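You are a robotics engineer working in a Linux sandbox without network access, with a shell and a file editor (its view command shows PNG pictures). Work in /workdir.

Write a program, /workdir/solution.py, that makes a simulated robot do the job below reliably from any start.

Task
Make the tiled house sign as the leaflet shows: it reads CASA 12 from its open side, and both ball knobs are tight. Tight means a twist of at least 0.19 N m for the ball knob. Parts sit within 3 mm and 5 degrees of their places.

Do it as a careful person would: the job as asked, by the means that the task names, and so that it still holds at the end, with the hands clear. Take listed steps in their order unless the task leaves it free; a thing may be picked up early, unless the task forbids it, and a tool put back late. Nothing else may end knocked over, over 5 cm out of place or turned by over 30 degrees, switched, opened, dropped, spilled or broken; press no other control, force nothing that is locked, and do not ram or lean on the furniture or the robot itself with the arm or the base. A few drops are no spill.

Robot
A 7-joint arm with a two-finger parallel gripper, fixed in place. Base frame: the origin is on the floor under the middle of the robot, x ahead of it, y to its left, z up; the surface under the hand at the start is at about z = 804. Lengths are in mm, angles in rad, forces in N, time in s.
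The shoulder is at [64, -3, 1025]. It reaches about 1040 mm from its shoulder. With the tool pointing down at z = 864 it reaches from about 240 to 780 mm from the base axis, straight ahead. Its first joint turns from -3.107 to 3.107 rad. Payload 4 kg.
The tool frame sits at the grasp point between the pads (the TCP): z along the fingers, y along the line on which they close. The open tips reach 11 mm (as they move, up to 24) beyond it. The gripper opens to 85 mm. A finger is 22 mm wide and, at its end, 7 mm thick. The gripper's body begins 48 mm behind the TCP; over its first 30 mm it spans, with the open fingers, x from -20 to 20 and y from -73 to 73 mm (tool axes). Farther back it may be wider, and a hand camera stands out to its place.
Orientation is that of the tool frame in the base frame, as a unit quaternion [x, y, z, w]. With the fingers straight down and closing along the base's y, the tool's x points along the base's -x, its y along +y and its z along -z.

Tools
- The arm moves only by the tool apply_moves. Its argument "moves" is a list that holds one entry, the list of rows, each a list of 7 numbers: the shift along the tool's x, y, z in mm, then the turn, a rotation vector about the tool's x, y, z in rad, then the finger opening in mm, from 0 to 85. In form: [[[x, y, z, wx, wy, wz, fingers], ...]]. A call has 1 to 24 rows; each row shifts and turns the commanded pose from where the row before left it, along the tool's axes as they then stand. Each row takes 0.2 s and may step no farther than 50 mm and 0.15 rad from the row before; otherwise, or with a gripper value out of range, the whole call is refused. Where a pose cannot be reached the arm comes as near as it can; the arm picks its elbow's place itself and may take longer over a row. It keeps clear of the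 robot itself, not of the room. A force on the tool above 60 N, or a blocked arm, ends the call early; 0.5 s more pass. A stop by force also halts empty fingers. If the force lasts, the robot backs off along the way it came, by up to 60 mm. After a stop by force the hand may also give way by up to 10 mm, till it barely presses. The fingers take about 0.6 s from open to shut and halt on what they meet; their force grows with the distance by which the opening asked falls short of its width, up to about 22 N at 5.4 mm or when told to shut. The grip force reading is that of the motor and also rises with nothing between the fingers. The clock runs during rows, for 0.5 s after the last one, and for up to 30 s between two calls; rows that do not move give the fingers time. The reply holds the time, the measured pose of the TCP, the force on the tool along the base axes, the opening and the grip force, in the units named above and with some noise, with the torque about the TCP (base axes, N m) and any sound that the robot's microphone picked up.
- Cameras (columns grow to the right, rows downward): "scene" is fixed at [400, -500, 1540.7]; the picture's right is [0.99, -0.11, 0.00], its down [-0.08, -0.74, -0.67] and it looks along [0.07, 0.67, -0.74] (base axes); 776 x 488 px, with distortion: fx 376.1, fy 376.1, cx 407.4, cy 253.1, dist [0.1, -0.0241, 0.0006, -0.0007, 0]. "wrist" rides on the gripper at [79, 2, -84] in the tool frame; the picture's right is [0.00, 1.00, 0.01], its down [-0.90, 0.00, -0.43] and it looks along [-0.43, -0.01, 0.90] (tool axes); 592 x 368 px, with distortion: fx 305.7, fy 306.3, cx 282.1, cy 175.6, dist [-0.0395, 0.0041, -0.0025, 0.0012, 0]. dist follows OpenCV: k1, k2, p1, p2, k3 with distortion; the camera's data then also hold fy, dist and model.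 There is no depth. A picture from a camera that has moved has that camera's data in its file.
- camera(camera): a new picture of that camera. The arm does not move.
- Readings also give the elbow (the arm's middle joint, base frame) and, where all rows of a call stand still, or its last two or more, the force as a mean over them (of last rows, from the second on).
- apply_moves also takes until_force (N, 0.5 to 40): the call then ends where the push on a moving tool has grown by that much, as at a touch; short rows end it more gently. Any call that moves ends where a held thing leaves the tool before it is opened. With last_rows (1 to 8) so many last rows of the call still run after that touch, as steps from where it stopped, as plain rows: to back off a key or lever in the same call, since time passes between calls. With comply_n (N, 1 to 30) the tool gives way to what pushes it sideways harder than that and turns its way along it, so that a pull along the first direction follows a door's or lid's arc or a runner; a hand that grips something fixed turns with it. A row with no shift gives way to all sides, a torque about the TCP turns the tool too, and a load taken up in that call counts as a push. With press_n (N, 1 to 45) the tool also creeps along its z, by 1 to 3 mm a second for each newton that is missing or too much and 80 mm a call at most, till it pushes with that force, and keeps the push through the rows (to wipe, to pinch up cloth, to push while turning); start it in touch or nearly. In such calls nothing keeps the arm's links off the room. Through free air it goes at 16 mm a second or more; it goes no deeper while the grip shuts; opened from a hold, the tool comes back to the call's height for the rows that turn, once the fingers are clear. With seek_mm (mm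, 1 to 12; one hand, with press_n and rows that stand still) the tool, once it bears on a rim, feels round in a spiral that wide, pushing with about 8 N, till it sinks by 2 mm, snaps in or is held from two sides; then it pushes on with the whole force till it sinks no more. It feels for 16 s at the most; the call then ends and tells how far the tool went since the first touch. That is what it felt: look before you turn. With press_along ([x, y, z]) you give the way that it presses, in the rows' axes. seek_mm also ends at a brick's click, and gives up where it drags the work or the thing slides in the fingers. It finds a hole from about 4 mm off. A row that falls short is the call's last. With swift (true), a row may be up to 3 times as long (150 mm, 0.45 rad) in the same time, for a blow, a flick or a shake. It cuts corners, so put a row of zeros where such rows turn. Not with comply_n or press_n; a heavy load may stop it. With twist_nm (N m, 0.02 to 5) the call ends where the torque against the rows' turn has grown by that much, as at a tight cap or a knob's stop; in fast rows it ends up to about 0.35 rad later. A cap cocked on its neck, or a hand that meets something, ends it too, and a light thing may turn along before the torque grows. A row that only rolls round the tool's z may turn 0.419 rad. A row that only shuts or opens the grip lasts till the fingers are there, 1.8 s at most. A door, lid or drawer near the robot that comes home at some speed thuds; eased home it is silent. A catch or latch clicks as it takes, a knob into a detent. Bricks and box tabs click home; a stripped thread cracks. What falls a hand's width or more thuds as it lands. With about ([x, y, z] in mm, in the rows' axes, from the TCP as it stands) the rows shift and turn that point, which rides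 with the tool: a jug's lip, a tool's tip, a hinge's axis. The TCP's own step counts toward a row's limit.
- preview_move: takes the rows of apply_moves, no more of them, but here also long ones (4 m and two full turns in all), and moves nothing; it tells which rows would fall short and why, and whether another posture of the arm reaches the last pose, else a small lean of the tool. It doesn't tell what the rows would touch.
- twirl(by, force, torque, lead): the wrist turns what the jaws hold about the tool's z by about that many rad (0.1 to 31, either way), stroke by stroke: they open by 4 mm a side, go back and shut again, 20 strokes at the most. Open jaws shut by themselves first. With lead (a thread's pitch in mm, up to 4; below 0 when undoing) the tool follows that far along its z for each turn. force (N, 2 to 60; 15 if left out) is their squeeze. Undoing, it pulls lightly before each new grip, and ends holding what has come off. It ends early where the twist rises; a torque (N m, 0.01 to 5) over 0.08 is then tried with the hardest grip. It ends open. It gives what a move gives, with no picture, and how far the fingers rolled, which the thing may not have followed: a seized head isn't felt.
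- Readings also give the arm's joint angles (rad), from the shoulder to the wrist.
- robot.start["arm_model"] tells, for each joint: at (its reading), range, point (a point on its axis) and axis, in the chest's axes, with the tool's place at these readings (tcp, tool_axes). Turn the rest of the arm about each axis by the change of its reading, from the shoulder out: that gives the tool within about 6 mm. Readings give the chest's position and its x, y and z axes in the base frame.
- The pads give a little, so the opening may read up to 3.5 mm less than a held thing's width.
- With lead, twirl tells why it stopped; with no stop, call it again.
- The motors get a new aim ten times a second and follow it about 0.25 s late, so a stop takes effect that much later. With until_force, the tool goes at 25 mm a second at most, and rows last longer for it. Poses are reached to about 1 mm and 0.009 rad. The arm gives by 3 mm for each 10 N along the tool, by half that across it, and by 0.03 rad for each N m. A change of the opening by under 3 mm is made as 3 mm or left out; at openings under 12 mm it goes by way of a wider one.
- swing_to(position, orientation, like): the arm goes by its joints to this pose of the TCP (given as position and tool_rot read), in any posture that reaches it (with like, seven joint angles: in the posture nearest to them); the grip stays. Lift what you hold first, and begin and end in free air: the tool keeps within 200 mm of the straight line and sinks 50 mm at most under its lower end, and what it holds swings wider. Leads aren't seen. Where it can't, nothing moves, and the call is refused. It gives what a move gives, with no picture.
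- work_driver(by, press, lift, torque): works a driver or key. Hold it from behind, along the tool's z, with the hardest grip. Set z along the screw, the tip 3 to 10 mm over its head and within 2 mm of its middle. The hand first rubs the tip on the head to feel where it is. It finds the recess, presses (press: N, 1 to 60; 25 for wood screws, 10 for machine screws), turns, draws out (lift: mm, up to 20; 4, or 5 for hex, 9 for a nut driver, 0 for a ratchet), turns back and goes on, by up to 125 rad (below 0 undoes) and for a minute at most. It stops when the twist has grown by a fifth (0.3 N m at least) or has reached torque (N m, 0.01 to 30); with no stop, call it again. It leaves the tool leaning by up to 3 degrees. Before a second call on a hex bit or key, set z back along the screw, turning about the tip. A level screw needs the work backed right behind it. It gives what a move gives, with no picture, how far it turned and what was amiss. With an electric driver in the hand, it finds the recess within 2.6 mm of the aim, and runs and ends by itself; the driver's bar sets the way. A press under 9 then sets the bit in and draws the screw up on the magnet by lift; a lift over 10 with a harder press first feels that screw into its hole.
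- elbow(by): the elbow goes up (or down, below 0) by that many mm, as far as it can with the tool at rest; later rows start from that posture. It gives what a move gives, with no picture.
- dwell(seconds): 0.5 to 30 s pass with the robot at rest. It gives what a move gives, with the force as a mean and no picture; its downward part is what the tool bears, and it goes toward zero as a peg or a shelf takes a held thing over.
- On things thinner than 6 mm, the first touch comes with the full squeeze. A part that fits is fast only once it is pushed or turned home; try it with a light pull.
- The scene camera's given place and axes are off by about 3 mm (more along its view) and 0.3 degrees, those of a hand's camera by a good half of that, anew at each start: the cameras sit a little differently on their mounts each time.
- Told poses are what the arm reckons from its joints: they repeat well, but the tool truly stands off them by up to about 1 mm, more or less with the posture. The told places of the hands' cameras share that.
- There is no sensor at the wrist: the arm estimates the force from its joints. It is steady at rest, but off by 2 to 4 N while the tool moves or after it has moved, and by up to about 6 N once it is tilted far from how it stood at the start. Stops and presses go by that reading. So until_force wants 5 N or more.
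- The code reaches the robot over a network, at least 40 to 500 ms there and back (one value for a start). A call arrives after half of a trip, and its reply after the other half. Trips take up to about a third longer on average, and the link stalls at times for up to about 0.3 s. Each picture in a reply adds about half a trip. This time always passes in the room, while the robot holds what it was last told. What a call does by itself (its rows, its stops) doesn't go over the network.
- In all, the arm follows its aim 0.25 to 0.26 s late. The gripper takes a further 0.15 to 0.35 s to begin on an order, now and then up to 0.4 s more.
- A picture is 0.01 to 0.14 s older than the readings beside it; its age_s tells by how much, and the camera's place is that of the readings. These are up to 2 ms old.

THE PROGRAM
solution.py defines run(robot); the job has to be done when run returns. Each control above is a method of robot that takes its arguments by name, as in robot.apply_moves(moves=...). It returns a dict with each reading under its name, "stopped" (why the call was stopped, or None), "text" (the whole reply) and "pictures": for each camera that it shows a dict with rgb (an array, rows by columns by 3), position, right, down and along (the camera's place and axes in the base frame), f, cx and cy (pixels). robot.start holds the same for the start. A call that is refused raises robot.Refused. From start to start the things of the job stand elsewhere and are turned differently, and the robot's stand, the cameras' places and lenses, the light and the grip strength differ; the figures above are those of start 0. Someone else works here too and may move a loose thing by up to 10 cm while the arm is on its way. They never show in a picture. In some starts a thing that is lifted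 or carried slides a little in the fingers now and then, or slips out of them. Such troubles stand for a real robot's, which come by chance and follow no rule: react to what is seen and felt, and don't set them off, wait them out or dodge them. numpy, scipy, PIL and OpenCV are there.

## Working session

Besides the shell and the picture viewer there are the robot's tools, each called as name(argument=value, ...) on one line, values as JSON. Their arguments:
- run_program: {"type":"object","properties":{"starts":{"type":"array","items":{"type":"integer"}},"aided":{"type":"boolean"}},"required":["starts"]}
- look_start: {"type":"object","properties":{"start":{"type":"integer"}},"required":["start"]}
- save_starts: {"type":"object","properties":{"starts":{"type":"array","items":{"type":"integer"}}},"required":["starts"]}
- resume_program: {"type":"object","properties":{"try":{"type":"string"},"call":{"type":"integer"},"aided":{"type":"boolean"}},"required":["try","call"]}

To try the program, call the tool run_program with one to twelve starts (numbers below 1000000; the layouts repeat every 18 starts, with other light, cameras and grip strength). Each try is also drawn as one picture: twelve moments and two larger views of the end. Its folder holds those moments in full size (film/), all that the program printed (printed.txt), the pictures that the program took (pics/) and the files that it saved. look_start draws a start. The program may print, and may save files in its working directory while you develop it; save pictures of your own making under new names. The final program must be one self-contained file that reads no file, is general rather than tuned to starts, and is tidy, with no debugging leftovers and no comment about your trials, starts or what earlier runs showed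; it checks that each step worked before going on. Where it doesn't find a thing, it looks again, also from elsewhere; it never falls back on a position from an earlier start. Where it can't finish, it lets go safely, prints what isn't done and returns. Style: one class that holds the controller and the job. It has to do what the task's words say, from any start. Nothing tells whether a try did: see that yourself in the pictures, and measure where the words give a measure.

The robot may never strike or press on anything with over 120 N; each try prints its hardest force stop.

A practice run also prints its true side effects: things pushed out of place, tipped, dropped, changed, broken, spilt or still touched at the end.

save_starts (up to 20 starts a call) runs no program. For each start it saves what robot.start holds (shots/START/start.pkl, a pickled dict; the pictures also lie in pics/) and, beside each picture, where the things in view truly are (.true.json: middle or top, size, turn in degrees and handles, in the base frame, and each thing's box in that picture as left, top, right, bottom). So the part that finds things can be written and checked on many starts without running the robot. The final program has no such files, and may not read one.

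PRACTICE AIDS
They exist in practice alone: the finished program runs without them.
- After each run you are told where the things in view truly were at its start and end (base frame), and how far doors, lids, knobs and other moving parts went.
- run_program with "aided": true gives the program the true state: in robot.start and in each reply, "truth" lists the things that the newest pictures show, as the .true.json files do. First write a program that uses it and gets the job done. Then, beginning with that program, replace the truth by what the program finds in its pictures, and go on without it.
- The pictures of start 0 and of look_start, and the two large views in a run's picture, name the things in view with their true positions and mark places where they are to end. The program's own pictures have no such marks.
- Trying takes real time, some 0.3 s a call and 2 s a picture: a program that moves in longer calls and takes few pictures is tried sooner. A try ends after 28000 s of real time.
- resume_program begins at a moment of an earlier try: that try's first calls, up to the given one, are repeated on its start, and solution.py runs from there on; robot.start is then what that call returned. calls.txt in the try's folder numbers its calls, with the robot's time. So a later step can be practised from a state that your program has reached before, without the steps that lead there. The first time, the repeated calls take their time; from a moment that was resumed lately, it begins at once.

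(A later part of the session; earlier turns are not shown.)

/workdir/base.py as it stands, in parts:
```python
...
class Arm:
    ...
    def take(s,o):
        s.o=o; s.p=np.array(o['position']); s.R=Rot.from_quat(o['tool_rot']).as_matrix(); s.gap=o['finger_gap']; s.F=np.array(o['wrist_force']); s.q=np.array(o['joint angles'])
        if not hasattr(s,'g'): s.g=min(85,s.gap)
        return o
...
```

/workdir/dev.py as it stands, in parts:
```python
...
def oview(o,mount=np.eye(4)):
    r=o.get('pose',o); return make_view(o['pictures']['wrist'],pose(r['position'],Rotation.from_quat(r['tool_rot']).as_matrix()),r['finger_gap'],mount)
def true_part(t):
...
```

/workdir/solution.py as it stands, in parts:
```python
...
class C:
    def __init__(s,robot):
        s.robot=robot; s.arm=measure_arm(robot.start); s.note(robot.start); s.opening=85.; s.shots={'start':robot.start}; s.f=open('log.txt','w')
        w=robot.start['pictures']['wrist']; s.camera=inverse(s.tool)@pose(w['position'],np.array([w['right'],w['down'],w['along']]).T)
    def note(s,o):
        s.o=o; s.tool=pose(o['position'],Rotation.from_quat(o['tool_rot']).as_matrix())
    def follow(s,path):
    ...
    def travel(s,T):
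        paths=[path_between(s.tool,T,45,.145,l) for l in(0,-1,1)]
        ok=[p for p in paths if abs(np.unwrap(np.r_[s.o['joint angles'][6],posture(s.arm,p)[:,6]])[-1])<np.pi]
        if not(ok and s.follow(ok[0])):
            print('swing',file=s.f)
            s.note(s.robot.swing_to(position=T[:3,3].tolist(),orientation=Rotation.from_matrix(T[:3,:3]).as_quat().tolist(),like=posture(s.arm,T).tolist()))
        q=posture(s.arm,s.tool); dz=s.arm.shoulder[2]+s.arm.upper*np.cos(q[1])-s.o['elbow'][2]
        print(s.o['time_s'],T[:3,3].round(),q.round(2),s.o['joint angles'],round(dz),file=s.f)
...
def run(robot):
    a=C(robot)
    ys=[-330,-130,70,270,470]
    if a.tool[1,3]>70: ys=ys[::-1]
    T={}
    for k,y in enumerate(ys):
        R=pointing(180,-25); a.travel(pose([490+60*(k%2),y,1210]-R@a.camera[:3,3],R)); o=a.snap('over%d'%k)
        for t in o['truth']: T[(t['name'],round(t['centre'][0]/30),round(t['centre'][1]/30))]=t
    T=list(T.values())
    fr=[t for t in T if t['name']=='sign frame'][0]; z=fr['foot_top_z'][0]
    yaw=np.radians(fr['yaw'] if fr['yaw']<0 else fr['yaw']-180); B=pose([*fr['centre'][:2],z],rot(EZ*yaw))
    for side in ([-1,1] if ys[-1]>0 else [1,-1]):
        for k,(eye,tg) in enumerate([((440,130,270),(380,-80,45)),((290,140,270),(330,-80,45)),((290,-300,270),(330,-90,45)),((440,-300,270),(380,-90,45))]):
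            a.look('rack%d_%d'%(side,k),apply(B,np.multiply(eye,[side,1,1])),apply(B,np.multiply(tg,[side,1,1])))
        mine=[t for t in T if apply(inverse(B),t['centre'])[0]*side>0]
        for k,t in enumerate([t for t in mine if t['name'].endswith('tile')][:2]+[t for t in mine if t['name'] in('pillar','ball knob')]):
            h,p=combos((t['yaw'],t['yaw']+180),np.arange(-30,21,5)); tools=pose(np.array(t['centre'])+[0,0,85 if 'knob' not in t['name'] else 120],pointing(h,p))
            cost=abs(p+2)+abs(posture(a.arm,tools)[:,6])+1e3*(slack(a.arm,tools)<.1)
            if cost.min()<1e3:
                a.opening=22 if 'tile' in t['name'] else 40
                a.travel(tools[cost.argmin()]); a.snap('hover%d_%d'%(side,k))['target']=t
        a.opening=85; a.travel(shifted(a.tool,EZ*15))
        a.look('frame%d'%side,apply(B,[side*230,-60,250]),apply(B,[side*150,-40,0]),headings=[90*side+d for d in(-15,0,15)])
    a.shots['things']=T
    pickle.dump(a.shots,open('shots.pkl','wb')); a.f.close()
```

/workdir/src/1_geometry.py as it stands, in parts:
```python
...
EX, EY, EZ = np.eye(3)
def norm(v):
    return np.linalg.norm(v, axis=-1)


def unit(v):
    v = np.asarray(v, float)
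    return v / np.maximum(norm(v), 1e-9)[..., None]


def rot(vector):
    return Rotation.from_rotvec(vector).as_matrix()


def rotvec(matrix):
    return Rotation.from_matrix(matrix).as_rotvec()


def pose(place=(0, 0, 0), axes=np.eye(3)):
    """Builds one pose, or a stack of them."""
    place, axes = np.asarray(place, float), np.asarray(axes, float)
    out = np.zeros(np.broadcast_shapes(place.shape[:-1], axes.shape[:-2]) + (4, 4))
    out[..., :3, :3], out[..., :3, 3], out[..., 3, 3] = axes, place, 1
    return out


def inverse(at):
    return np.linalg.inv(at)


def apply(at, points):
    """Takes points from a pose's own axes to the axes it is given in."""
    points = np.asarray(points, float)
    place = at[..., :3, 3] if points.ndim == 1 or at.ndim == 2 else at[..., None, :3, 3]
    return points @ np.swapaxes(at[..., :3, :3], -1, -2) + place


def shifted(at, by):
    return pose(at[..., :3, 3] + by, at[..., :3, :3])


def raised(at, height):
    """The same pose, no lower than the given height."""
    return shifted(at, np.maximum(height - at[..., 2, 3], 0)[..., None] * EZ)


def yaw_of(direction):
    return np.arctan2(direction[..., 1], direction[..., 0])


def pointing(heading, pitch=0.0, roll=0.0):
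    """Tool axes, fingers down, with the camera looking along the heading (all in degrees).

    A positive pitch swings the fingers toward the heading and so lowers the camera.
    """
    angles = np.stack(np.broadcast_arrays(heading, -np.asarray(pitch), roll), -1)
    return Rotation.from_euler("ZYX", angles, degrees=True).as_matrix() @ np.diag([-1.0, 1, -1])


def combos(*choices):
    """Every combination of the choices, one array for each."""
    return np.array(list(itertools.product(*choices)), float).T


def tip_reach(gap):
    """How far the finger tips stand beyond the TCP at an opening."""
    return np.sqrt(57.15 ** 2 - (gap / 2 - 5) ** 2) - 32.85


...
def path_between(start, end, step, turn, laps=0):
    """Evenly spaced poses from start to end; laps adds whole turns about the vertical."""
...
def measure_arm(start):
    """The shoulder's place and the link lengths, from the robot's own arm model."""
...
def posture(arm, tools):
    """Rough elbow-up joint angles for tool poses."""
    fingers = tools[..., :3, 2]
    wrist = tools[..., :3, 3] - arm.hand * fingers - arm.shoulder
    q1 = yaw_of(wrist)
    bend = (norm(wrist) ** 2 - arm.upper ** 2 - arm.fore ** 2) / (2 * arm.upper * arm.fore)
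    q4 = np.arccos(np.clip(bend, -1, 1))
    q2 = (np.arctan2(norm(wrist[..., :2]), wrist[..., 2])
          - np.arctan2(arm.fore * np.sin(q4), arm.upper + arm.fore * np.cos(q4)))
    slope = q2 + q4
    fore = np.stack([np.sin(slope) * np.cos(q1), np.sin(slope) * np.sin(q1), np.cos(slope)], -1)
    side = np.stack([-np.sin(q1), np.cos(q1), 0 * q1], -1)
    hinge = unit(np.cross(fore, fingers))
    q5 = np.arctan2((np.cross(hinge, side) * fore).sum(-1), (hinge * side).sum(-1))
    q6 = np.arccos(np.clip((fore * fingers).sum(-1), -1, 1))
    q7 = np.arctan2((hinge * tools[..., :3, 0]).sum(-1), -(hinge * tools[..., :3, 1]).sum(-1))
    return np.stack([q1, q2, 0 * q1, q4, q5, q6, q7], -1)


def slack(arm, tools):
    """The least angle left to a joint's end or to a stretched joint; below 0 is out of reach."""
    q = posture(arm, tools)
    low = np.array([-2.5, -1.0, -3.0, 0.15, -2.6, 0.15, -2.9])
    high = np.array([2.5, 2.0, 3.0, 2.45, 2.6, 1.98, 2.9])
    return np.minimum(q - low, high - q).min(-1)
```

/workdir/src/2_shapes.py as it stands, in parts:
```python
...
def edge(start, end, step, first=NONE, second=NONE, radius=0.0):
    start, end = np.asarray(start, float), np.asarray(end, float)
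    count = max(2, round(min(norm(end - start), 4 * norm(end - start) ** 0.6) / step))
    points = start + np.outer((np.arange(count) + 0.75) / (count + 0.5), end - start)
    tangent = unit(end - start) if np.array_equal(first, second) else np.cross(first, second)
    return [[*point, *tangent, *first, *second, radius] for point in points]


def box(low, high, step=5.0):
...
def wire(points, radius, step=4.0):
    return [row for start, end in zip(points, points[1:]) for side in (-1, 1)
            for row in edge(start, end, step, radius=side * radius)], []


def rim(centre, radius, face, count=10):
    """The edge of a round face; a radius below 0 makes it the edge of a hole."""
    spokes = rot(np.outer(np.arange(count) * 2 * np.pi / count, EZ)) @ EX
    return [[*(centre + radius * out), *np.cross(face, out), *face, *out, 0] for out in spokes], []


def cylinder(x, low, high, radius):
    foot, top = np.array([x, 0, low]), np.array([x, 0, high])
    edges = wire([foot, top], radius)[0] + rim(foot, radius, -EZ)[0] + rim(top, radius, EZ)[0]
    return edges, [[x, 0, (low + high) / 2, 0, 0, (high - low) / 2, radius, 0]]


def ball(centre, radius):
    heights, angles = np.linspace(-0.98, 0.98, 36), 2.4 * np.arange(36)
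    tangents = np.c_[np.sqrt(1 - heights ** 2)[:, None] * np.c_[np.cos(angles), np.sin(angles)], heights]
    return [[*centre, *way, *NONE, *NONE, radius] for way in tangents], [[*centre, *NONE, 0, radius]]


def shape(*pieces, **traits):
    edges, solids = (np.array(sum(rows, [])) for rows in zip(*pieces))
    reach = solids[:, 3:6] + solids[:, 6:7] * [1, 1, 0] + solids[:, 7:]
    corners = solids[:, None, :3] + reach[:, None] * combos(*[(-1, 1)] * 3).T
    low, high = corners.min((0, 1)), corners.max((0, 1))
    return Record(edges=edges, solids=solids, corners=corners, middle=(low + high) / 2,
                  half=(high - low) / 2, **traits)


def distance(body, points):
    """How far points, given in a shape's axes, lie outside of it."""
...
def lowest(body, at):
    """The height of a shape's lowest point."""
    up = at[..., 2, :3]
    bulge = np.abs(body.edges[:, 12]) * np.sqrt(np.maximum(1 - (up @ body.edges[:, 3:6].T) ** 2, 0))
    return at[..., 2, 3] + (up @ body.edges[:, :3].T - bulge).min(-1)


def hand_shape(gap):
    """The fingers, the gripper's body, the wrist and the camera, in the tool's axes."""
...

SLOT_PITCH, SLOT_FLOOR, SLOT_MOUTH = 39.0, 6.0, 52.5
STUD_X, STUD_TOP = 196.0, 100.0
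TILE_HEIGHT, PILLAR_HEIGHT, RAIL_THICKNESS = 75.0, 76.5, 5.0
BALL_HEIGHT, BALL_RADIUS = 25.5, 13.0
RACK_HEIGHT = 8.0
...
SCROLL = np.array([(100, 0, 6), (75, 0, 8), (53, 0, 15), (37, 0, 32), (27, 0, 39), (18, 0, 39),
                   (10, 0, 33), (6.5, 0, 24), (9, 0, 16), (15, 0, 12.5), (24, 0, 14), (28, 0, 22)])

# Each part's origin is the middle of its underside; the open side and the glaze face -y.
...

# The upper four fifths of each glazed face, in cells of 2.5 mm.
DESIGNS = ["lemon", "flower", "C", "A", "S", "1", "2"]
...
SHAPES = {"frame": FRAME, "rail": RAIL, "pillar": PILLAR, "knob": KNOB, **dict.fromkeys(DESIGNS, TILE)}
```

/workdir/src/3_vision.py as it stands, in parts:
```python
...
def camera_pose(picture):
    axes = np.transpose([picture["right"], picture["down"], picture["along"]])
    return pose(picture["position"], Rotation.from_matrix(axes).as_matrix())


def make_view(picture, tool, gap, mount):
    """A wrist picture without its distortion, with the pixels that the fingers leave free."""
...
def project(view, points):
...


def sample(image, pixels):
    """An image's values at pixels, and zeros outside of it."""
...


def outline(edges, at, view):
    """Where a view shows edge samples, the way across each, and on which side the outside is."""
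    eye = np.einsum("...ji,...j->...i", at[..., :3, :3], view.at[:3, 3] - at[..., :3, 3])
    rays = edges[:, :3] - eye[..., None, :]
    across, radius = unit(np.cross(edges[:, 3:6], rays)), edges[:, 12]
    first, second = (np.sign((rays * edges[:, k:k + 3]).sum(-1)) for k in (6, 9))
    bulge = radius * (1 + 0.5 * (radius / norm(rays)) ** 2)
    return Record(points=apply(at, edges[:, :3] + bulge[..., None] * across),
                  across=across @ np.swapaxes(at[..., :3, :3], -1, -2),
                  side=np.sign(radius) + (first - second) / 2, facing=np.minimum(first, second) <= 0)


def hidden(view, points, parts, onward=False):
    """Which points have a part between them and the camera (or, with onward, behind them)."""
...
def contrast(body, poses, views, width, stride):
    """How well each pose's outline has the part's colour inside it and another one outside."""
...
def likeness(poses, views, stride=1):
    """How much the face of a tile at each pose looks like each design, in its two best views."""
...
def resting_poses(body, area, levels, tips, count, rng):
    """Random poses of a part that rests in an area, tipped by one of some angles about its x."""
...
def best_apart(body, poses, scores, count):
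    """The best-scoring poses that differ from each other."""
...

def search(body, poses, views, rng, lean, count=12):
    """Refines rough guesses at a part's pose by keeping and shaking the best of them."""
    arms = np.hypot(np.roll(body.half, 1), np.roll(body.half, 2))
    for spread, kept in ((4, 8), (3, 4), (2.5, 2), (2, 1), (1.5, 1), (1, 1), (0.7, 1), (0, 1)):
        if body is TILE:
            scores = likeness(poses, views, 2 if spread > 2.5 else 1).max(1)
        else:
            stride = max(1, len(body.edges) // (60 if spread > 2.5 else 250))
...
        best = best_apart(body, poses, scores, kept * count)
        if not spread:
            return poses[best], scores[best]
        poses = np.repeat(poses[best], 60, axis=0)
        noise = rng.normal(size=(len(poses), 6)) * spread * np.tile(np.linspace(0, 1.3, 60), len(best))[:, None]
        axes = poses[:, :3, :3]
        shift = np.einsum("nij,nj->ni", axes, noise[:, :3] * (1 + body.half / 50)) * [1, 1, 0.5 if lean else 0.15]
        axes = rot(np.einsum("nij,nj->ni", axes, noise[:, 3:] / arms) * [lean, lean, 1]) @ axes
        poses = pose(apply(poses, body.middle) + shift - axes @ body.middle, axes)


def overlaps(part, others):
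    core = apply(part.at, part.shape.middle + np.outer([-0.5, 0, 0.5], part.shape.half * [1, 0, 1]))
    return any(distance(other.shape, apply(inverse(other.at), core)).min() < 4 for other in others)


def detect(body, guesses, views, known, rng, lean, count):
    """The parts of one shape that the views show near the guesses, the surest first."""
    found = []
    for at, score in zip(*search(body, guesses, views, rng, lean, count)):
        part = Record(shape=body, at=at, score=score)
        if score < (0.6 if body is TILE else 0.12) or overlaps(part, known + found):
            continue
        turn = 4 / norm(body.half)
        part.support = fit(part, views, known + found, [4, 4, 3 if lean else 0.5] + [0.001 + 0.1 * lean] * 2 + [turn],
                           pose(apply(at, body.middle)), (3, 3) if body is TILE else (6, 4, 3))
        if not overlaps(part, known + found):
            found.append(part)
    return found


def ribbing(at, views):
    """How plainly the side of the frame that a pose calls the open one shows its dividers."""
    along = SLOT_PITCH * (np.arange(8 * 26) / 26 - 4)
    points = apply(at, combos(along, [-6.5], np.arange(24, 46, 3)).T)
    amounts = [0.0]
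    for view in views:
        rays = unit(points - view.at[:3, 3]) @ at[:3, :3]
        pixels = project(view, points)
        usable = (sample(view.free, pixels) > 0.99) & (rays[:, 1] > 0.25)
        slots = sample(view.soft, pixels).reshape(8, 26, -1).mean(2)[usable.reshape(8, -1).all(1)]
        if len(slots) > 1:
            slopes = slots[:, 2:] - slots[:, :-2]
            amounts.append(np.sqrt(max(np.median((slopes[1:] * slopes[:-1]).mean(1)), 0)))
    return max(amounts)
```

```bash
cd /workdir && python3 - <<'E'
p='src/2_shapes.py'; s=open(p).read()
a=s.index("# Each part's origin"); b=s.index("# The upper four fifths")
s=s[:a]+'''SPOKES = rot(np.outer(np.radians(np.arange(0, 180, 10)), EZ)) @ EX

# Each part's origin is the middle of its underside; the open side and the glaze face -y.
#   tint: weights of log red, green and blue that rise from the surroundings to the part
#   keyed: the axes whose direction tells poses apart    least: the lowest score of a true match
#   density: guesses per square mm in a search           tips: degrees about x at which it can rest
#   turns: how many headings are alike                   mouth: the height at which it enters
#   holds: point, closing line and width of each grip, and whether it serves for fitting the part
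FRAME = shape(box((-212, -28, 0), (212, 28, SLOT_FLOOR), 3),
              (box((-176.3, 4.5, SLOT_FLOOR), (176.3, 7.5, SLOT_MOUTH), 6)[0],
               box((-179, -6.5, 0), (179, 7.5, 50))[1]),
              *[(edge((x + side * 0.75, -3, 51), (x + side * 0.75, 3, 51), 2, EZ, side * EX), [])
                for x in DIVIDERS for side in (-1, 1)],
              *[cylinder(x, SLOT_FLOOR, STUD_TOP - 0.5, 3) for x in (-STUD_X, STUD_X)],
              tint=(-1, 0, 0), keyed=(1, 0, 0), least=0.2, density=0.05, tips=[0])
RAIL = shape(box((-208, -10, 0), (208, 10, RAIL_THICKNESS), 2.5),
             wire(SCROLL, 1.75), wire(SCROLL * [-1, 1, 1], 1.75),
             ([], box((-40, -0.4, 5), (40, 0.4, 40))[1]),
             *[rim((x, 0, RAIL_THICKNESS), -3.75, EZ) for x in (-STUD_X, STUD_X)],
             tint=(-1, 0, 0), keyed=(1, 0, 1), least=0.25, density=0.2, tips=[0, 0, 95, -95],
             turns=2, mouth=STUD_TOP,
             holds=[((0, 0, 2.5), EY, 20, True), ((0, 8.5, 2.5), EZ, 5, False),
                    ((0, -8.5, 2.5), EZ, 5, False)])
PILLAR = shape(cylinder(0, 0, PILLAR_HEIGHT, 9), rim((0, 0, PILLAR_HEIGHT), -3.75, EZ),
               tint=(-1, 0, 1), keyed=(0, 0, 1), least=0.18, density=0.05, tips=[0, 0, 90],
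               turns=24, mouth=STUD_TOP, holds=[((0, 0, 64), way, 18, True) for way in SPOKES])
KNOB = shape(cylinder(0, 0, 15, 8), ball((0, 0, BALL_HEIGHT), BALL_RADIUS),
             tint=(0.5, 0.5, -1.3), keyed=(0, 0, 1), least=0.28, density=0.06, tips=[0, 80, 90],
             turns=24, mouth=STUD_TOP, middle=BALL_HEIGHT * EZ,
             holds=[((0, 0, BALL_HEIGHT), unit(way + rise * EZ), 26, rise == 0)
                    for way in SPOKES for rise in (-0.35, 0, 0.35)])
TILE = shape(box((-17.5, -3.5, 0), (17.5, 3.5, TILE_HEIGHT), 3),
             (edge((-16, -3.5, 71.3), (16, -3.5, 71.3), 3.5, -EY, -EY), []),
             tint=(0, 0, 0), keyed=(1, 0, 1), least=0.6, density=1.5, tips=[0],
             turns=1, mouth=SLOT_MOUTH, holds=[((0, 0, 65), EY, 7, True), ((0, 0, 50), EX, 35, False)])
LEAFLET = shape(box((-200, 0, 0), (200, 30, 320), 8))

'''+s[b:]
s=s.replace('''    return Record(edges=edges, solids=solids, corners=corners, middle=(low + high) / 2,
                  half=(high - low) / 2, **traits)''','''    return Record(edges=edges, solids=solids, corners=corners, half=(high - low) / 2,
                  **{"middle": (low + high) / 2, **traits})''')
s=s.replace('''SLOT_PITCH, SLOT_FLOOR, SLOT_MOUTH =''','''def clearance(hand, tools, things):
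    """The least distance between the hand, at any of some poses, and some things."""
    least = np.inf
    for thing in things:
        relative = inverse(tools) @ thing.at
        edges = thing.shape.edges
        least = min(least, (distance(hand, apply(relative, edges[:, :3])) - np.abs(edges[:, 12])).min(),
                    distance(thing.shape, apply(inverse(relative), hand.corners.reshape(-1, 3))).min())
    return least


def grasps(part, hold, floor):
    """Tool poses all round a hold's closing line that cover the hold and stay above a floor."""
    point, closing, width, _ = hold
    fingers = unit(np.cross(closing, np.cross(closing, EZ))) if closing[2] < 0.9 else EY
    base = part.at[:3, :3] @ np.column_stack([np.cross(closing, fingers), closing, fingers])
    swing, flip = np.radians(combos(np.arange(0, 360, 5), (0, 180)))
    axes = base @ rot(np.outer(swing, EY)) @ rot(np.outer(flip, EZ))
    axes = axes[axes[:, 2, 2] < -0.25]
    point, tip = apply(part.at, point), tip_reach(width)
    tools = pose(point - axes[:, :, 2] * (tip - (5 if part.shape is RAIL else 10)), axes)
    bottom = apply(tools, hand_shape(width).corners.reshape(-1, 3))[..., 2].min(1)
    tools = shifted(tools, np.outer(np.maximum(floor + 1 - bottom, 0), EZ))
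    on_pad = apply(inverse(tools), point)
    return tools[(np.abs(on_pad[:, :2]) < [9.5, 0.7]).all(1) & (on_pad[:, 2] < tip - 1)]


SLOT_PITCH, SLOT_FLOOR, SLOT_MOUTH =''')
s=s.rstrip('\n')+'''

SIGN = ["lemon", "C", "A", "S", "A", "flower", "1", "2", "lemon"]
RAIL_SEAT = SLOT_FLOOR + PILLAR_HEIGHT
STEPS = ([(design, (SLOT_PITCH * (k - 4), 0, SLOT_FLOOR)) for k, design in enumerate(SIGN)]
         + [("pillar", (x, 0, SLOT_FLOOR)) for x in (STUD_X, -STUD_X)]
         + [("rail", (0, 0, RAIL_SEAT))]
         + [("knob", (x, 0, RAIL_SEAT + RAIL_THICKNESS)) for x in (-STUD_X, STUD_X)])


'''
open(p,'w').write(s)

p='src/3_vision.py'; s=open(p).read()
a=s.index("def search("); b=s.index("def overlaps")
s=s[:a]+'''def search(body, guesses, views, rng, lean, count):
    """Refines rough guesses at a part's pose by keeping and shaking the best of them."""
    poses, arms = guesses, np.hypot(np.roll(body.half, 1), np.roll(body.half, 2))
    for spread, kept in ((4, 8), (3, 4), (2.5, 2), (2, 1), (1.5, 1), (1, 1), (0.7, 1), (0, 1)):
        if body is TILE:
            scores = likeness(poses, views, 2 if spread > 2.5 else 1).max(1)
        else:
            stride = max(1, len(body.edges) // (50 if spread > 2.5 else 200))
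            scores = contrast(body, poses, views, max(1.25 * spread, 1.2), stride)
        best = best_apart(body, poses, scores, kept * count)
        if not spread:
            return poses[best], scores[best]
        poses = np.repeat(poses[best], 60, axis=0)
        noise = rng.normal(size=(len(best), 60, 6)) * np.linspace(0, 1.3 * spread, 60)[:, None]
        noise, axes = noise.reshape(-1, 6), poses[:, :3, :3]
        shift = np.einsum("nij,nj->ni", axes, noise[:, :3] * (1 + body.half / 50))
        axes = rot(np.einsum("nij,nj->ni", axes, noise[:, 3:] / arms) * [lean, lean, 1]) @ axes
        if body is KNOB:
            axes[1::3] = rng.choice(guesses, len(axes[1::3]))[:, :3, :3]
        middles = apply(poses, body.middle) + shift * [1, 1, 0.5 if lean else 0.15]
        poses = pose(middles - axes @ body.middle, axes)


'''+s[b:]
a=s.index("def detect("); b=s.index("def ribbing")
s=s[:a]+'''def refit(part, views, others, lean, spans):
    """Fits a part that rests on something; with no lean it keeps its height and stays upright."""
    turn = 4 / norm(part.shape.half)
    leeway = [3, 3, 3 if lean else 0.4, 0.001 + 0.1 * lean, 0.001 + 0.1 * lean, turn]
    return fit(part, views, others, leeway, pose(apply(part.at, part.shape.middle)), spans)


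def detect(body, guesses, views, known, rng, lean, count):
    """The parts of one shape that the views show near the guesses, the surest first."""
    found = []
    for at, score in zip(*search(body, guesses, views, rng, lean, count)):
        part = Record(shape=body, at=at, home=None, misses=[])
        if score < body.least or overlaps(part, known + found):
            continue
        support = refit(part, views, known + found, lean, (3, 3) if body is TILE else (6, 4, 3))
        part.surety = score - body.least + support
        if part.surety > 0.55 and not overlaps(part, known + found):
            kinds = [kind for kind in SHAPES if SHAPES[kind] is body]
            part.kind = kinds[likeness(at[None], views).argmax() if body is TILE else 0]
            found.append(part)
    return sorted(found, key=lambda part: -part.surety)


def roughness(points, views):
    """How strong the edges are at points on a surface, in the middling one of the views that show them."""
    amounts = []
    for view in views:
        grey = view.soft.mean(2)
        image = np.dstack([cv2.morphologyEx(grey, cv2.MORPH_GRADIENT, np.ones((5, 5))), view.free])
        amount, free = np.moveaxis(sample(image, project(view, points)), -1, 0)
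        amounts.append(np.ma.masked_where(free < 0.99, amount))
    return np.ma.median(np.ma.stack(amounts), axis=0).filled(1.0)


'''+s[b:]
open(p,'w').write(s)
p='src/1_geometry.py'; s=open(p).read()
s=s.replace('''def pointing(''','''def tilt_of(at):
    """The angle between a pose's z and the vertical line."""
    return np.arccos(np.minimum(np.abs(at[..., 2, 2]), 1))


def spun(at, count):
    """A pose turned to evenly spaced headings about its own z."""
    return at @ pose(axes=rot(np.outer(np.arange(count) * 2 * np.pi / count, EZ)))


def pointing(''')
open(p,'w').write(s)
E
cat > src/4_builder.py <<'E'
# ----------------------------------------------------------------------------- the job

TOUCH = 6.0          # N that count as a touch
TIGHT = 0.27         # N m to which the knobs are turned
BENCH_GUESS = 802.0


class SignBuilder:
    """Finds the parts and builds the sign in the leaflet's order.  Setbacks raise RuntimeError."""

    def __init__(self, robot):
        self.robot = robot
        self.rng = np.random.default_rng(0)
        self.arm = measure_arm(robot.start)
        self.note(robot.start)
        self.camera = inverse(self.tool) @ camera_pose(robot.start["pictures"]["wrist"])
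        self.mount = np.eye(4)
        self.opening = 85.0
        self.bench = BENCH_GUESS
        self.frame = self.site = self.held = None
        self.parts, self.scenery, self.views = [], [], []

    # Moving

    def note(self, reply):
        self.reply = reply
        self.tool = pose(reply["position"], Rotation.from_quat(reply["tool_rot"]).as_matrix())
        self.joints = np.array(reply["joint angles"])

    def follow(self, path, **limits):
        """Runs through poses that begin with the present one; tells whether it got to the end."""
        steps = inverse(path[:-1]) @ path[1:]
        rows = np.c_[steps[:, :3, 3], rotvec(steps[:, :3, :3]), np.full(len(steps), self.opening)]
        for k in range(0, len(rows), 24):
            self.note(self.robot.apply_moves(moves=[rows[k:k + 24].tolist()], **limits))
            self.check_grip()
            if self.reply["stopped"] or "out of reach" in self.reply["text"]:
                return False
        return True

    def move(self, target, step=45.0, turn=0.145, **limits):
        return self.follow(path_between(self.tool, target, step, turn), **limits)

    def swing(self, target):
        self.note(self.robot.swing_to(
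            position=target[:3, 3].tolist(), like=posture(self.arm, target).tolist(),
            orientation=Rotation.from_matrix(target[:3, :3]).as_quat().tolist()))
        self.check_grip()

    def within_reach(self, tool):
        """A pose with its fingers leaning outward just as far as the arm needs."""
        hinge = unit(np.cross(tool[:3, 3] - self.arm.shoulder, EZ))
        leaning = pose(tool[:3, 3], rot(np.outer(np.arange(0, 0.7, 0.02), hinge)) @ tool[:3, :3])
        return leaning[(posture(self.arm, leaning)[:, 3] > 0.25).argmax()]

    def overhead(self, tool, extra=0.0):
        """A pose raised until the hand and its load pass over everything on the bench."""
        points = hand_shape(self.held.width if self.held else 0).corners.reshape(-1, 3)
        if self.held:
            points = np.vstack([points, apply(self.held.grip, self.held.shape.corners.reshape(-1, 3))])
        tops = [apply(part.at, part.shape.corners)[..., 2].max() for part in self.others(self.held)]
        ceiling = max(tops, default=self.bench + 150) + 14 + extra
        return self.within_reach(raised(tool, ceiling - (points @ tool[2, :3]).min()))

    def travel(self, target):
        """Goes up, across and down to a pose, turning the way that the last joint allows."""
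        drift = abs(self.joints[2]) if abs(self.joints[2]) > 0.55 else 0.0
        start, end = self.overhead(self.tool, min(25 * drift ** 2, 50)), self.overhead(target)
        if start[2, 3] > self.tool[2, 3] + 3:
            self.move(start, 35.0)
        if drift:
            self.swing(start)
        paths = [path_between(self.tool, end, 45.0, 0.145, laps) for laps in (0, -1, 1)]
        rolls = [np.unwrap([self.joints[6], *posture(self.arm, path)[:, 6]]) for path in paths]
        if not self.follow(paths[np.argmin([np.abs(roll).max() for roll in rolls])]):
            if self.reply["stopped"]:
                raise RuntimeError("the way was blocked")
            self.move(self.overhead(self.tool, 50))
            self.swing(self.overhead(target, 50))
            self.move(end)
        if not np.allclose(end, target) and not self.move(target, 30.0):
            raise RuntimeError("a pose was not reached")

    def settle(self, target, tip):
        """Closes in on a pose by steps out and back, since the arm leaves very small steps out."""
        marks = tip + np.outer([-1, 1], self.held.grip[:3, 0]) * self.held.shape.half[0]
        for _ in range(4):
            error = apply(target, marks) - apply(self.tool, marks)
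            turn = rotvec(target[:3, :3] @ self.tool[:3, :3].T)
            if np.abs(error[:, :2]).max() < 0.2 + self.held.shape.half[0] / 700 \
                    and np.abs(error[:, 2]).max() < 1.5 and norm(turn) < 0.006:
                return
            swerve = rot([0.024, 0.024, 0.024])
            out = pose(target[:3, 3] + [3.5, 3.5, 4 + self.held.shape.half[0] / 30], swerve @ target[:3, :3])
            self.follow(np.array([*path_between(self.tool, out, 20.0, 0.1), out, target, target]))

    def set_fingers(self, opening):
        self.opening = float(np.clip(opening, 0, 85))
        self.follow(np.array([self.tool] * 3))

    def check_grip(self):
        if self.held:
            self.held.at = self.tool @ self.held.grip
            if self.reply["finger_gap"] < self.held.width - 4:
                self.held = None
                raise RuntimeError("the part slipped out of the fingers")

    def effort(self, tools, origin):
        """A cost of going from some joint angles to tool poses; infinite where they are out of reach."""
        spare = slack(self.arm, tools)
        way = np.abs(posture(self.arm, tools) - origin)[..., 4:].sum(-1)
        return np.where(spare > 0, 0.15 * way + 4 * np.maximum(0.3 - spare, 0), np.inf)

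    # Looking

    def others(self, part):
        return [other for other in self.parts if other is not part]

    def picture(self):
        self.note(self.robot.dwell(seconds=0.5))
        self.check_grip()
        picture = self.robot.camera(camera="wrist")["pictures"]["wrist"]
        return make_view(picture, self.tool, self.reply["finger_gap"], self.mount)

    def look(self, target, eyes, penalties=0.0):
        """Takes a picture of a point from the best of some camera places, or as near to it as it can."""
        eyes = np.atleast_2d(eyes)
        inward = np.arange(0, 240, 20.0 if len(eyes) == 1 else 120.0)
        penalties = (np.zeros(len(eyes)) + penalties + inward[:, None] / 25).ravel()
        eyes = (eyes + inward[:, None, None] * unit((self.arm.shoulder - eyes) * [1, 1, 0])).reshape(-1, 3)
        axes = pointing(*combos(np.arange(0, 360, 15), np.arange(-40, 21, 10), (-20, 0, 20)))
        tools = pose(eyes[:, None] - axes @ self.camera[:3, 3], axes)
        seen = np.einsum("...ji,...j->...i", axes @ self.camera[:3, :3], (target - eyes)[:, None])
        off = norm(seen[..., :2] / np.maximum(seen[..., 2:], 1) * [0.5, 1] + [0, 0.15])
        costs = (penalties[:, None] + 12 * off ** 2 + tilt_of(tools) + self.effort(tools, self.joints)
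                 + np.maximum(self.bench + 160 - tools[..., 2, 3], 0) / 10)
        hand = hand_shape(85)
        for k in np.argsort(costs, axis=None)[:300]:
            tool = self.overhead(tools.reshape(-1, 4, 4)[k])
            if clearance(hand, tool, self.scenery) > 20:
                if not self.held:
                    self.opening = 85.0
                self.travel(tool)
                return self.picture()
        raise RuntimeError("there is no place to look from")

    def look_at(self, part, earlier=()):
        """Takes a close picture of a part from where little hides it, and not from where it was seen before."""
        target = apply(part.at, part.shape.middle)
        angle, away = combos(np.radians(np.arange(0, 360, 30)), (60, 120))
        height = self.bench + (340 if part.shape.half[0] > 100 else 255)
        eyes = np.c_[target[:2] + away[:, None] * np.c_[np.cos(angle), np.sin(angle)], 0 * away + height]
        points = apply(part.at, part.shape.edges[::5, :3])
        penalties = np.array([4 * hidden(Record(at=pose(eye)), points, self.others(part)).mean()
                              for eye in eyes])
        if part.shape is TILE:
            penalties += 6 * unit(eyes - target) @ part.at[:3, 1]
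        for view in earlier:
            penalties += np.maximum(150 - norm(eyes - view.at[:3, 3]), 0) / 40
        return self.look(target, eyes, penalties)

    def seek(self, body, views, centre, reach, tips=None, count=8):
        """The parts of one shape that are not yet known and rest within reach of a point."""
        area = np.array([centre[:2] - np.asarray(reach), centre[:2] + np.asarray(reach)])
        tips = tips or body.tips
        if body is FRAME:
            levels, lean = ([0], 0) if self.frame else (np.arange(-15, 16, 3), 0.02)
        elif body is RAIL:
            levels, lean = np.arange(0, 21, 2), 1
        else:
            levels, lean = [0, RACK_HEIGHT, RACK_HEIGHT], 0.5 * any(tips)
        number = int(max(3000, body.density * np.prod(area[1] - area[0])))
        guesses = resting_poses(body, area, self.bench + np.array(levels), tips, number, self.rng)
        return detect(body, guesses, views, self.parts, self.rng, lean, count)

    def find_frame(self):
        """Sweeps over the bench from high up until the frame is seen."""
        axes = pointing(180, -25)
        for ahead in (520, 600, 440):
            for y in sorted(range(-330, 471, 200), reverse=bool(self.tool[1, 3] > 70)):
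                self.travel(self.within_reach(pose([ahead, y, 1210] - axes @ self.camera[:3, 3], axes)))
                self.views.append(self.picture())
            for frame in self.seek(FRAME, self.views, np.array([560, 50]), (300, 450)):
                if frame.at[0, 1] < 0:
                    frame.at = spun(frame.at, 2)[1]
                return frame
        raise RuntimeError("the frame was not found")

    def look_over_site(self, swerve):
        """Pictures both racks from behind and from in front, and the frame's near side."""
        first = 1 if apply(inverse(self.site), self.tool[:3, 3])[0] > 0 else -1
        behind = [((440, 130, 270), (380, -80, 45)), ((290, 140, 270), (330, -80, 45))]
        before = [((440, -300, 270), (380, -90, 45)), ((290, -300, 270), (330, -90, 45)),
                  ((130, -130, 260), (130, 0, 20))]
        tour = [(first, *stop) for stop in behind + before]
        for side, eye, target in tour + [(-side, *stop) for side, *stop in tour[::-1]]:
            eye = np.add(eye, swerve * EX)
            self.views.append(self.look(*apply(self.site, np.multiply([target, eye], [side, 1, 1]))))

    def wanted(self, kind):
        return sum(step[0] == kind for step in STEPS) - sum(part.kind == kind for part in self.parts)

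    def take_stock(self, views):
        """Adds the parts that the views show to those that are known."""
        middle = apply(self.site, (0, -110, 0))
        for kinds, reach, tips, count in ((["pillar"], (280, 640), [0], 8), (["knob"], (280, 640), None, 8),
                                          (["rail"], (230, 200), None, 5), (DESIGNS, (280, 640), None, 30)):
            if any(map(self.wanted, kinds)):
                for part in self.seek(SHAPES[kinds[0]], views, middle, reach, tips, count):
                    if self.wanted(part.kind):
                        self.parts.append(part)

    def calibrate(self):
        leeways = [[3, 3, 3, 0.001, 0.001, 0.02] if part is self.frame else
                   [2, 2, 0.5, 0.002, 0.002, 0.05] if part.shape in (TILE, PILLAR) else
                   [2, 2, 2, 0.05, 0.05, 0.02] for part in self.parts]
        self.mount = self.mount @ calibrate(self.parts, leeways, self.views)
        self.frame.at = pose(self.frame.at[:3, 3], rot(EZ * yaw_of(self.frame.at[:3, 0])))
        self.bench = self.frame.at[2, 3]

    def survey(self):
        self.views = [make_view(self.robot.start["pictures"]["wrist"], self.tool, 85.0, self.mount)]
        self.frame = self.find_frame()
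        self.parts, self.site, self.bench = [self.frame], self.frame.at, self.frame.at[2, 3]
        self.scenery = [Record(shape=LEAFLET, at=self.site @ pose((0, 70, 0), rot(-EX * np.pi / 6)))]
        self.look_over_site(0)
        if ribbing(self.frame.at, self.views) < 0.04:
            self.frame.at = spun(self.frame.at, 2)[1]
        self.calibrate()
        self.take_stock(self.views)
        self.calibrate()

    def still_there(self, part, views):
        """Refits a part in new views; tells whether it is where it was thought to be."""
        trial = Record(shape=part.shape, at=part.at)
        standing = part.shape in (TILE, PILLAR) and tilt_of(part.at) < 0.03 and len(views) == 1
        support = refit(trial, views, self.others(part), 0 if standing else 0.5, (6, 4, 3))
        if part.shape is not TILE:
            alike = contrast(part.shape, trial.at[None], views, 1.2, 1)[0] > 0.6 * part.shape.least
        else:
            scores = likeness(trial.at[None], views)[0]
            alike = scores.max() < TILE.least or DESIGNS[scores.argmax()] == part.kind
            support += max(scores.max() - TILE.least, 0)
        shift = norm(apply(trial.at, part.shape.middle) - apply(part.at, part.shape.middle))
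        if alike and support > 0.42 and shift < 5:
            part.at = trial.at
            return True
        return False

    def find(self, part):
        """Brings a part's pose up to date, looking farther and farther round if it has gone."""
        views = [self.look_at(part)]
        if part.shape in (KNOB, RAIL) or tilt_of(part.at) > 0.03:
            views.append(self.look_at(part, views))
        part.views = views
        if self.still_there(part, views):
            return
        centre = np.append(apply(part.at, part.shape.middle)[:2], self.bench + 30)
        self.parts = self.others(part)
        for angles in ((0, 180), (60, 120, 240, 300)):
            for angle in np.radians(angles):
                views.append(self.look(centre, centre + [170 * np.cos(angle), 170 * np.sin(angle), 270]))
            for match in self.seek(part.shape, views, centre, 150):
                if match.kind == part.kind:
                    part.at = match.at
                    self.parts.append(part)
                    return
        raise RuntimeError("it is no longer where it was")

    def choose(self, kind, home):
        """The part that is to go to a place; the whole bench is searched again if none is known."""
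        for swerve in (70, -60, 140, None):
            spare = [part for part in self.parts if part.kind == kind and part.home in (None, home)]
            if spare:
                return min(spare, key=lambda part: (part.home is None,
                                                    norm(part.at[:3, 3] - apply(self.frame.at, home))))
            if swerve is not None:
                self.views = self.views[-10:]
                self.look_over_site(swerve)
                self.take_stock(self.views[-10:])
        raise RuntimeError("it is nowhere to be seen")

    # Handling

    def plan_grasp(self, part, goals, fitting):
        """The best way to take a part so that the hand can also bring it to one of some poses."""
        floor = np.clip(lowest(part.shape, part.at), self.bench, self.bench + RACK_HEIGHT + 1)
        options = []
        for hold in part.shape.holds:
            if fitting and not hold[3]:
                continue
            tools = grasps(part, hold, floor)
            onward = self.placing_costs(part, inverse(tools)[:, None] @ part.at, hold[2], goals, fitting)
            costs = (self.effort(tools, self.joints) + self.effort(shifted(tools, 35 * EZ), self.joints)
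                     + 3 * tilt_of(tools) ** 2 + onward.min(1, initial=np.inf))
            for missed in part.misses:
                costs += 6 * np.maximum(1 - norm(rotvec(tools[:, :3, :3] @ missed.T)) / 0.6, 0)
            options += [Record(cost=cost, tool=tool, hold=hold) for cost, tool in zip(costs, tools)]
        near = [other for other in self.others(part)
                if distance(other.shape, apply(inverse(other.at), part.at[:3, 3])) < 300] + self.scenery
        best = Record(cost=np.inf)
        for option in sorted(options, key=lambda option: option.cost)[:150]:
            before = option.tool @ pose(-32 * EZ)
            way = np.array([option.tool, option.tool @ pose(-16 * EZ), before, shifted(before, 30 * EZ)])
            for play in (16, 8):
                cost = option.cost + (16 - play) / 16
                if cost < best.cost:
                    room = clearance(hand_shape(option.hold[2] + play), way, near)
                    cost += 0.4 * max(6 - room, 0) + 20 * max(1.5 - room, 0)
                    if cost < best.cost:
                        best = Record(cost=cost, tool=option.tool, hold=option.hold, play=play)
        if best.cost > 60:
            raise RuntimeError("the hand cannot get at it")
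        return best

    def placing_costs(self, part, grips, width, goals, fitting):
        tools = goals @ inverse(grips)
        rise = part.shape.mouth - part.home[2] + 15 if fitting else 20
        costs = self.effort(tools, 0) + self.effort(shifted(tools, rise * EZ), 0) + tilt_of(tools) ** 2
        bottom = tools[..., 2, 3] + (tools[..., 2, :3] @ hand_shape(width + 6).corners.reshape(-1, 3).T).min(-1)
        allowed = bottom > self.bench + 1
        if fitting and part.shape is KNOB:
            costs += 100 * tilt_of(tools)
        return np.where(allowed, costs, np.inf)

    def pick(self, part, goals, fitting):
        plan = self.plan_grasp(part, goals, fitting)
        point, closing, width, _ = plan.hold
        before = plan.tool @ pose(-32 * EZ)
        self.opening = width + plan.play
        self.travel(before)
        if not self.move(plan.tool, 5.0, until_force=TOUCH):
            self.move(self.tool @ pose(-2 * EZ))
        if norm(self.tool[:3, 3] - plan.tool[:3, 3]) < 4:
            self.set_fingers(0)
            if -3.6 < self.reply["finger_gap"] - width < 1.5:
                grip = inverse(self.tool) @ part.at
                line = grip[:3, :3] @ closing
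                axes = rot(np.cross(line, EY * np.sign(line[1]))) @ grip[:3, :3]
                part.pinch = apply(grip, point) * [1, 0, 1]
                part.grip, part.width = pose(part.pinch - axes @ point, axes), width
                self.held = part
                self.move(shifted(self.tool, 24 * EZ), 8.0)
                return
            self.set_fingers(width + plan.play)
        part.misses.append(plan.tool[:3, :3])
        self.move(before, 15.0)
        raise RuntimeError("the fingers did not get hold of it")

    def release(self, play=12):
        """Opens the fingers a little and draws them back along their length."""
        part, self.held = self.held, None
        self.set_fingers(part.width + play)
        self.move(self.within_reach(self.tool @ pose(-30 * EZ)), 10.0)

    def best_goal(self, goals, fitting):
        costs = self.placing_costs(self.held, self.held.grip, self.held.width, goals, fitting)
        return (costs + self.effort(goals @ inverse(self.held.grip), self.joints)).argmin()

    def measure_grip(self, view):
        """Sees how the held part sits between the pads, where it can only slide and pivot."""
        part = self.held
        support = fit(part, [view], [], [1.5, 0.1, 1.5, 0.004, 0.03, 0.003],
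                      self.tool @ pose(part.pinch), (12, 6, 3))
        part.grip = inverse(self.tool) @ part.at
        return support

    def free_spots(self, part):
        """Bare places on the bench in front of the frame, the best first."""
        along, ahead = combos(np.arange(-220, 221, 20), np.arange(-240, -69, 10))
        spots = apply(self.site, np.c_[along, ahead, 0 * along]) * [1, 1, 0] + self.bench * EZ
        patch = combos(np.arange(-24, 25, 4), np.arange(-24, 25, 4), [0]).T
        costs = 8 * np.maximum(roughness(spots[:, None] + patch, self.views).max(1), 0.12)
        for other in self.others(part):
            costs += np.maximum(110 - distance(other.shape, apply(inverse(other.at), spots)), 0) / 60
        return spots[np.argsort(costs + norm(spots - part.at[:3, 3]) / 1500)]

    def stand_up(self, part):
        """Sets a lying part upright on the bench, from where it can be taken from above."""
        spots = self.free_spots(part)[:12]
        goals = np.vstack([spun(pose(spot), 24) for spot in spots])
        self.pick(part, goals[:24], False)
        self.move(self.overhead(self.tool), 35.0)
        self.measure_grip(self.picture())
        tools = goals @ inverse(part.grip)
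        costs = (self.placing_costs(part, part.grip, part.width, goals, False)
                 + self.effort(tools, self.joints) + np.arange(len(goals)) // 24 * 0.05)
        hand = hand_shape(part.width + 12)
        for k in np.argsort(costs)[:60]:
            way = np.array([tools[k], tools[k] @ pose(-30 * EZ), shifted(tools[k], 60 * EZ)])
            if clearance(hand, way, self.others(part) + self.scenery) > 12:
                break
        self.travel(shifted(tools[k], 25 * EZ))
        if self.move(shifted(tools[k], 3 * EZ), 5.0, until_force=TOUCH):
            self.move(shifted(tools[k], -1.5 * EZ), 1.5, until_force=TOUCH)
        self.release()
        part.at = pose(part.at[:3, 3] * [1, 1, 0] + self.bench * EZ, goals[k, :3, :3])

    def homes(self, part):
        return spun(self.frame.at @ pose(part.home), part.shape.turns)

    def insert(self, part):
        """Lines the held part up with its place, by one picture of both, and lowers it in."""
        choice = self.best_goal(self.homes(part), True)
        goal, entry = self.homes(part)[choice], part.shape.mouth - part.home[2]
        if part.shape is RAIL:
            self.travel(shifted(goal, (entry + 16) * EZ - 70 * self.site[:3, 1]) @ inverse(part.grip))
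            self.measure_grip(self.picture())
        self.travel(shifted(goal, (entry + 16) * EZ) @ inverse(part.grip))
        view = self.picture()
        self.measure_grip(view)
        frame = Record(shape=FRAME, at=self.frame.at)
        fit(frame, [view], self.others(self.frame), [0.6, 1.5, 0.1, 0.0005, 0.0005, 0.002], goal, (6, 3))
        goal = frame.at @ inverse(self.frame.at) @ goal
        self.settle(shifted(goal, (entry + 4) * EZ) @ inverse(part.grip), part.grip[:3, 3])
        if part.shape is KNOB:
            return self.screw_on(part)
        if self.move(shifted(self.tool, -9 * EZ), 1.5, until_force=TOUCH):
            self.move(shifted(self.tool, (goal[2, 3] + 0.4 - part.at[2, 3]) * EZ), 5.0, until_force=TOUCH + 2)
        if part.at[2, 3] > goal[2, 3] + 4:
            self.move(shifted(self.tool, (goal[2, 3] + entry + 16 - part.at[2, 3]) * EZ), 10.0)
            raise RuntimeError("it did not go in")
        self.release()
        part.at = goal

    def screw_on(self, part):
        self.move(shifted(self.tool, -10 * EZ), 1.3, until_force=TOUCH - 1)
        self.held = None
        for _ in range(8):
            self.note(self.robot.twirl(by=31.0, force=15.0, torque=TIGHT, lead=1.0))
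            if self.reply["stopped"]:
                break
        self.opening = part.width + 12
        self.move(self.within_reach(shifted(self.tool, 30 * EZ)), 10.0)
        part.at = self.homes(part)[0]

    def is_home(self, part):
        homes = self.homes(part)
        off = norm(apply(part.at, part.shape.middle) - apply(homes[0], part.shape.middle))
        turn = norm(rotvec(homes[:, :3, :3] @ part.at[:3, :3].T)).min()
        return off < 3 and (turn if part.shape.turns < 3 else tilt_of(part.at)) < 0.12

    def install(self, kind, home):
        """Works at one step until the part is seen in its place."""
        for _ in range(10):
            try:
                part = self.held or self.choose(kind, home)
                part.home = home
                if not self.held:
                    self.find(part)
                    if self.is_home(part):
                        return True
                    if tilt_of(part.at) > 0.6:
                        self.stand_up(part)
                        continue
                    self.pick(part, self.homes(part), True)
                self.insert(part)
            except (RuntimeError, self.robot.Refused) as setback:
                print(f"{kind}: {setback}")
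        return False

    def build(self):
        self.survey()
        for kind, home in STEPS:
            if not self.install(kind, home):
                print("not done", kind)
                return
        self.move(self.overhead(self.tool, 40))


def run(robot):
    SignBuilder(robot).build()
E
cat > harness.py <<'E'


# ---- practice harness
import pickle as _pk, time as _tm, traceback as _tb, copy as _cp
np.set_printoptions(suppress=True,precision=2,linewidth=200)
_L=open('log.txt','w'); _S=[]; _B=[None]; _N=[0]; _CK={}
def _log(*a): print(*a,file=_L); _L.flush()
class _R:
    def __init__(s,r): s.r=r; s.start=r.start; s.Refused=r.Refused
    def __getattr__(s,n):
        def f(**k):
            _N[0]+=1
            try: o=getattr(s.r,n)(**k)
            except s.r.Refused as e: _log('  #%d REFUSED'%_N[0],n,e); raise
            b=_B[0]
            if n=='camera':
                _S.append(dict(pictures=o['pictures'],pose={k:v for k,v in b.reply.items() if k not in('pictures','truth')},truth=o.get('truth'),mount=b.mount,held=b.held and b.held.kind,parts=[(p.kind,p.at,p is b.held) for p in b.parts],pinch=b.held and b.held.pinch)); _log('  #%d PIC %d'%(_N[0],len(_S)-1))
            elif n!='dwell':
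                extra=[l for l in o['text'].split('\n') if not l.startswith(('time_s','position','tool_rot','wrist_f','moment','finger_gap','grip_f','joint','elbow','chest'))]
                _log('  #%d %.1f'%(_N[0],o['time_s']),n[:5],len(k['moves'][0]) if 'moves' in k else '',{a:v for a,v in k.items() if a not in('moves','like','position','orientation')} or '',o['position'],'F',o['wrist_force'],'Mz',o['moment'][2],'gap',o['finger_gap'],'q3,7',o['joint angles'][2],o['joint angles'][6],*extra)
            return o
        return f
def _wrap(n):
    g=getattr(SignBuilder,n)
    def f(s,*a,**k):
        if n in('install','screw_on'):
            _CK[_N[0]]=_pk.dumps(dict(mount=s.mount,bench=s.bench,site=s.site,arm=s.arm,camera=s.camera,opening=s.opening,parts=[dict({k:v for k,v in vars(p).items() if k not in('shape','views')},held=p is s.held) for p in s.parts]))
        t=_tm.process_time(); _log('>',n,*[getattr(x,'kind',x if isinstance(x,(str,tuple)) else '') for x in a],'call',_N[0])
        try: r=g(s,*a,**k)
        except Exception as e: _log('!',n,repr(e)); raise
        p=a[0] if a and hasattr(a[0],'kind') else None
        if n in('still_there','find','is_home','plan_grasp','seek') or _tm.process_time()-t>3:
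            _log('<',n,'%.1fs'%(_tm.process_time()-t),r if isinstance(r,(bool,float,np.bool_)) else [(x.kind,round(x.surety,2),x.at[:3,3].round().tolist()) for x in r] if n=='seek' else (round(r.cost,1),r.play,'tilt',round(np.degrees(tilt_of(r.tool)))) if n=='plan_grasp' else '',*((p.at[:3,3],'tilt %.1f'%np.degrees(tilt_of(p.at)),'in frame',apply(inverse(s.frame.at),p.at[:3,3])) if p and n=='find' else ()))
        return r
    setattr(SignBuilder,n,f)
for _n in 'survey seek still_there find plan_grasp pick stand_up insert screw_on install find_frame_again release inspect'.split():
    if hasattr(SignBuilder,_n): _wrap(_n)
_fit=fit
def fit(part,views,others,leeway,about=None,*a,**k):
    b=part.at; A=b if about is None else about; r=_fit(part,views,others,leeway,about,*a,**k); D=inverse(A)@part.at@inverse(b)@A
    if len(views)<3: _log('    fit',[k for k in SHAPES if SHAPES[k] is part.shape][0].replace('lemon','tile'),'%.2f'%r,D[:3,3],(rotvec(D[:3,:3])*1000).round(1))
    return r
def _restore(robot,ck):
    d=_pk.loads(ck); b=SignBuilder.__new__(SignBuilder); b.robot=robot; b.rng=np.random.default_rng(0); b.note(robot.start); b.held=None; b.views=[]
    P=d.pop('parts'); vars(b).update(d); b.parts=[]
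    for p in P:
        h=p.pop('held'); b.parts.append(Record(shape=SHAPES[p['kind']],**p))
        if h: b.held=b.parts[-1]
        if p['kind']=='frame': b.frame=b.parts[-1]
    b.scenery=[Record(shape=LEAFLET,at=b.site@pose((0,70,0),rot(-EX*np.pi/6)))]; _B[0]=b
    return b
def _main(robot):
    _B[0]=SignBuilder(robot); _B[0].build()
def run(robot):
    try: _main(_R(robot))
    except Exception: print(_tb.format_exc()[-900:]); _log(_tb.format_exc())
    finally:
        _pk.dump(_S,open('shots.pkl','wb')); _pk.dump(_CK,open('ck.pkl','wb')); _log('cpu',_tm.process_time()); _L.close()
E
cat > build.sh <<'E'
#!/bin/bash
# build.sh [extra files]: solution.py = src + harness (+extras);  build.sh final: src only
cd /workdir; if [ "$1" = final ]; then cat src/[0-8]_*.py > solution.py; else cat src/[0-8]_*.py harness.py "$@" > solution.py; fi; python3 -m py_compile solution.py
E
chmod +x build.sh; sed -i 's/part.shape in (TILE, PILLAR)/part.kind not in ("knob", "rail")/; s/part.shape in (KNOB, RAIL)/part.kind in ("knob", "rail")/' src/4_builder.py; ./build.sh
```

```text
(no output)
```

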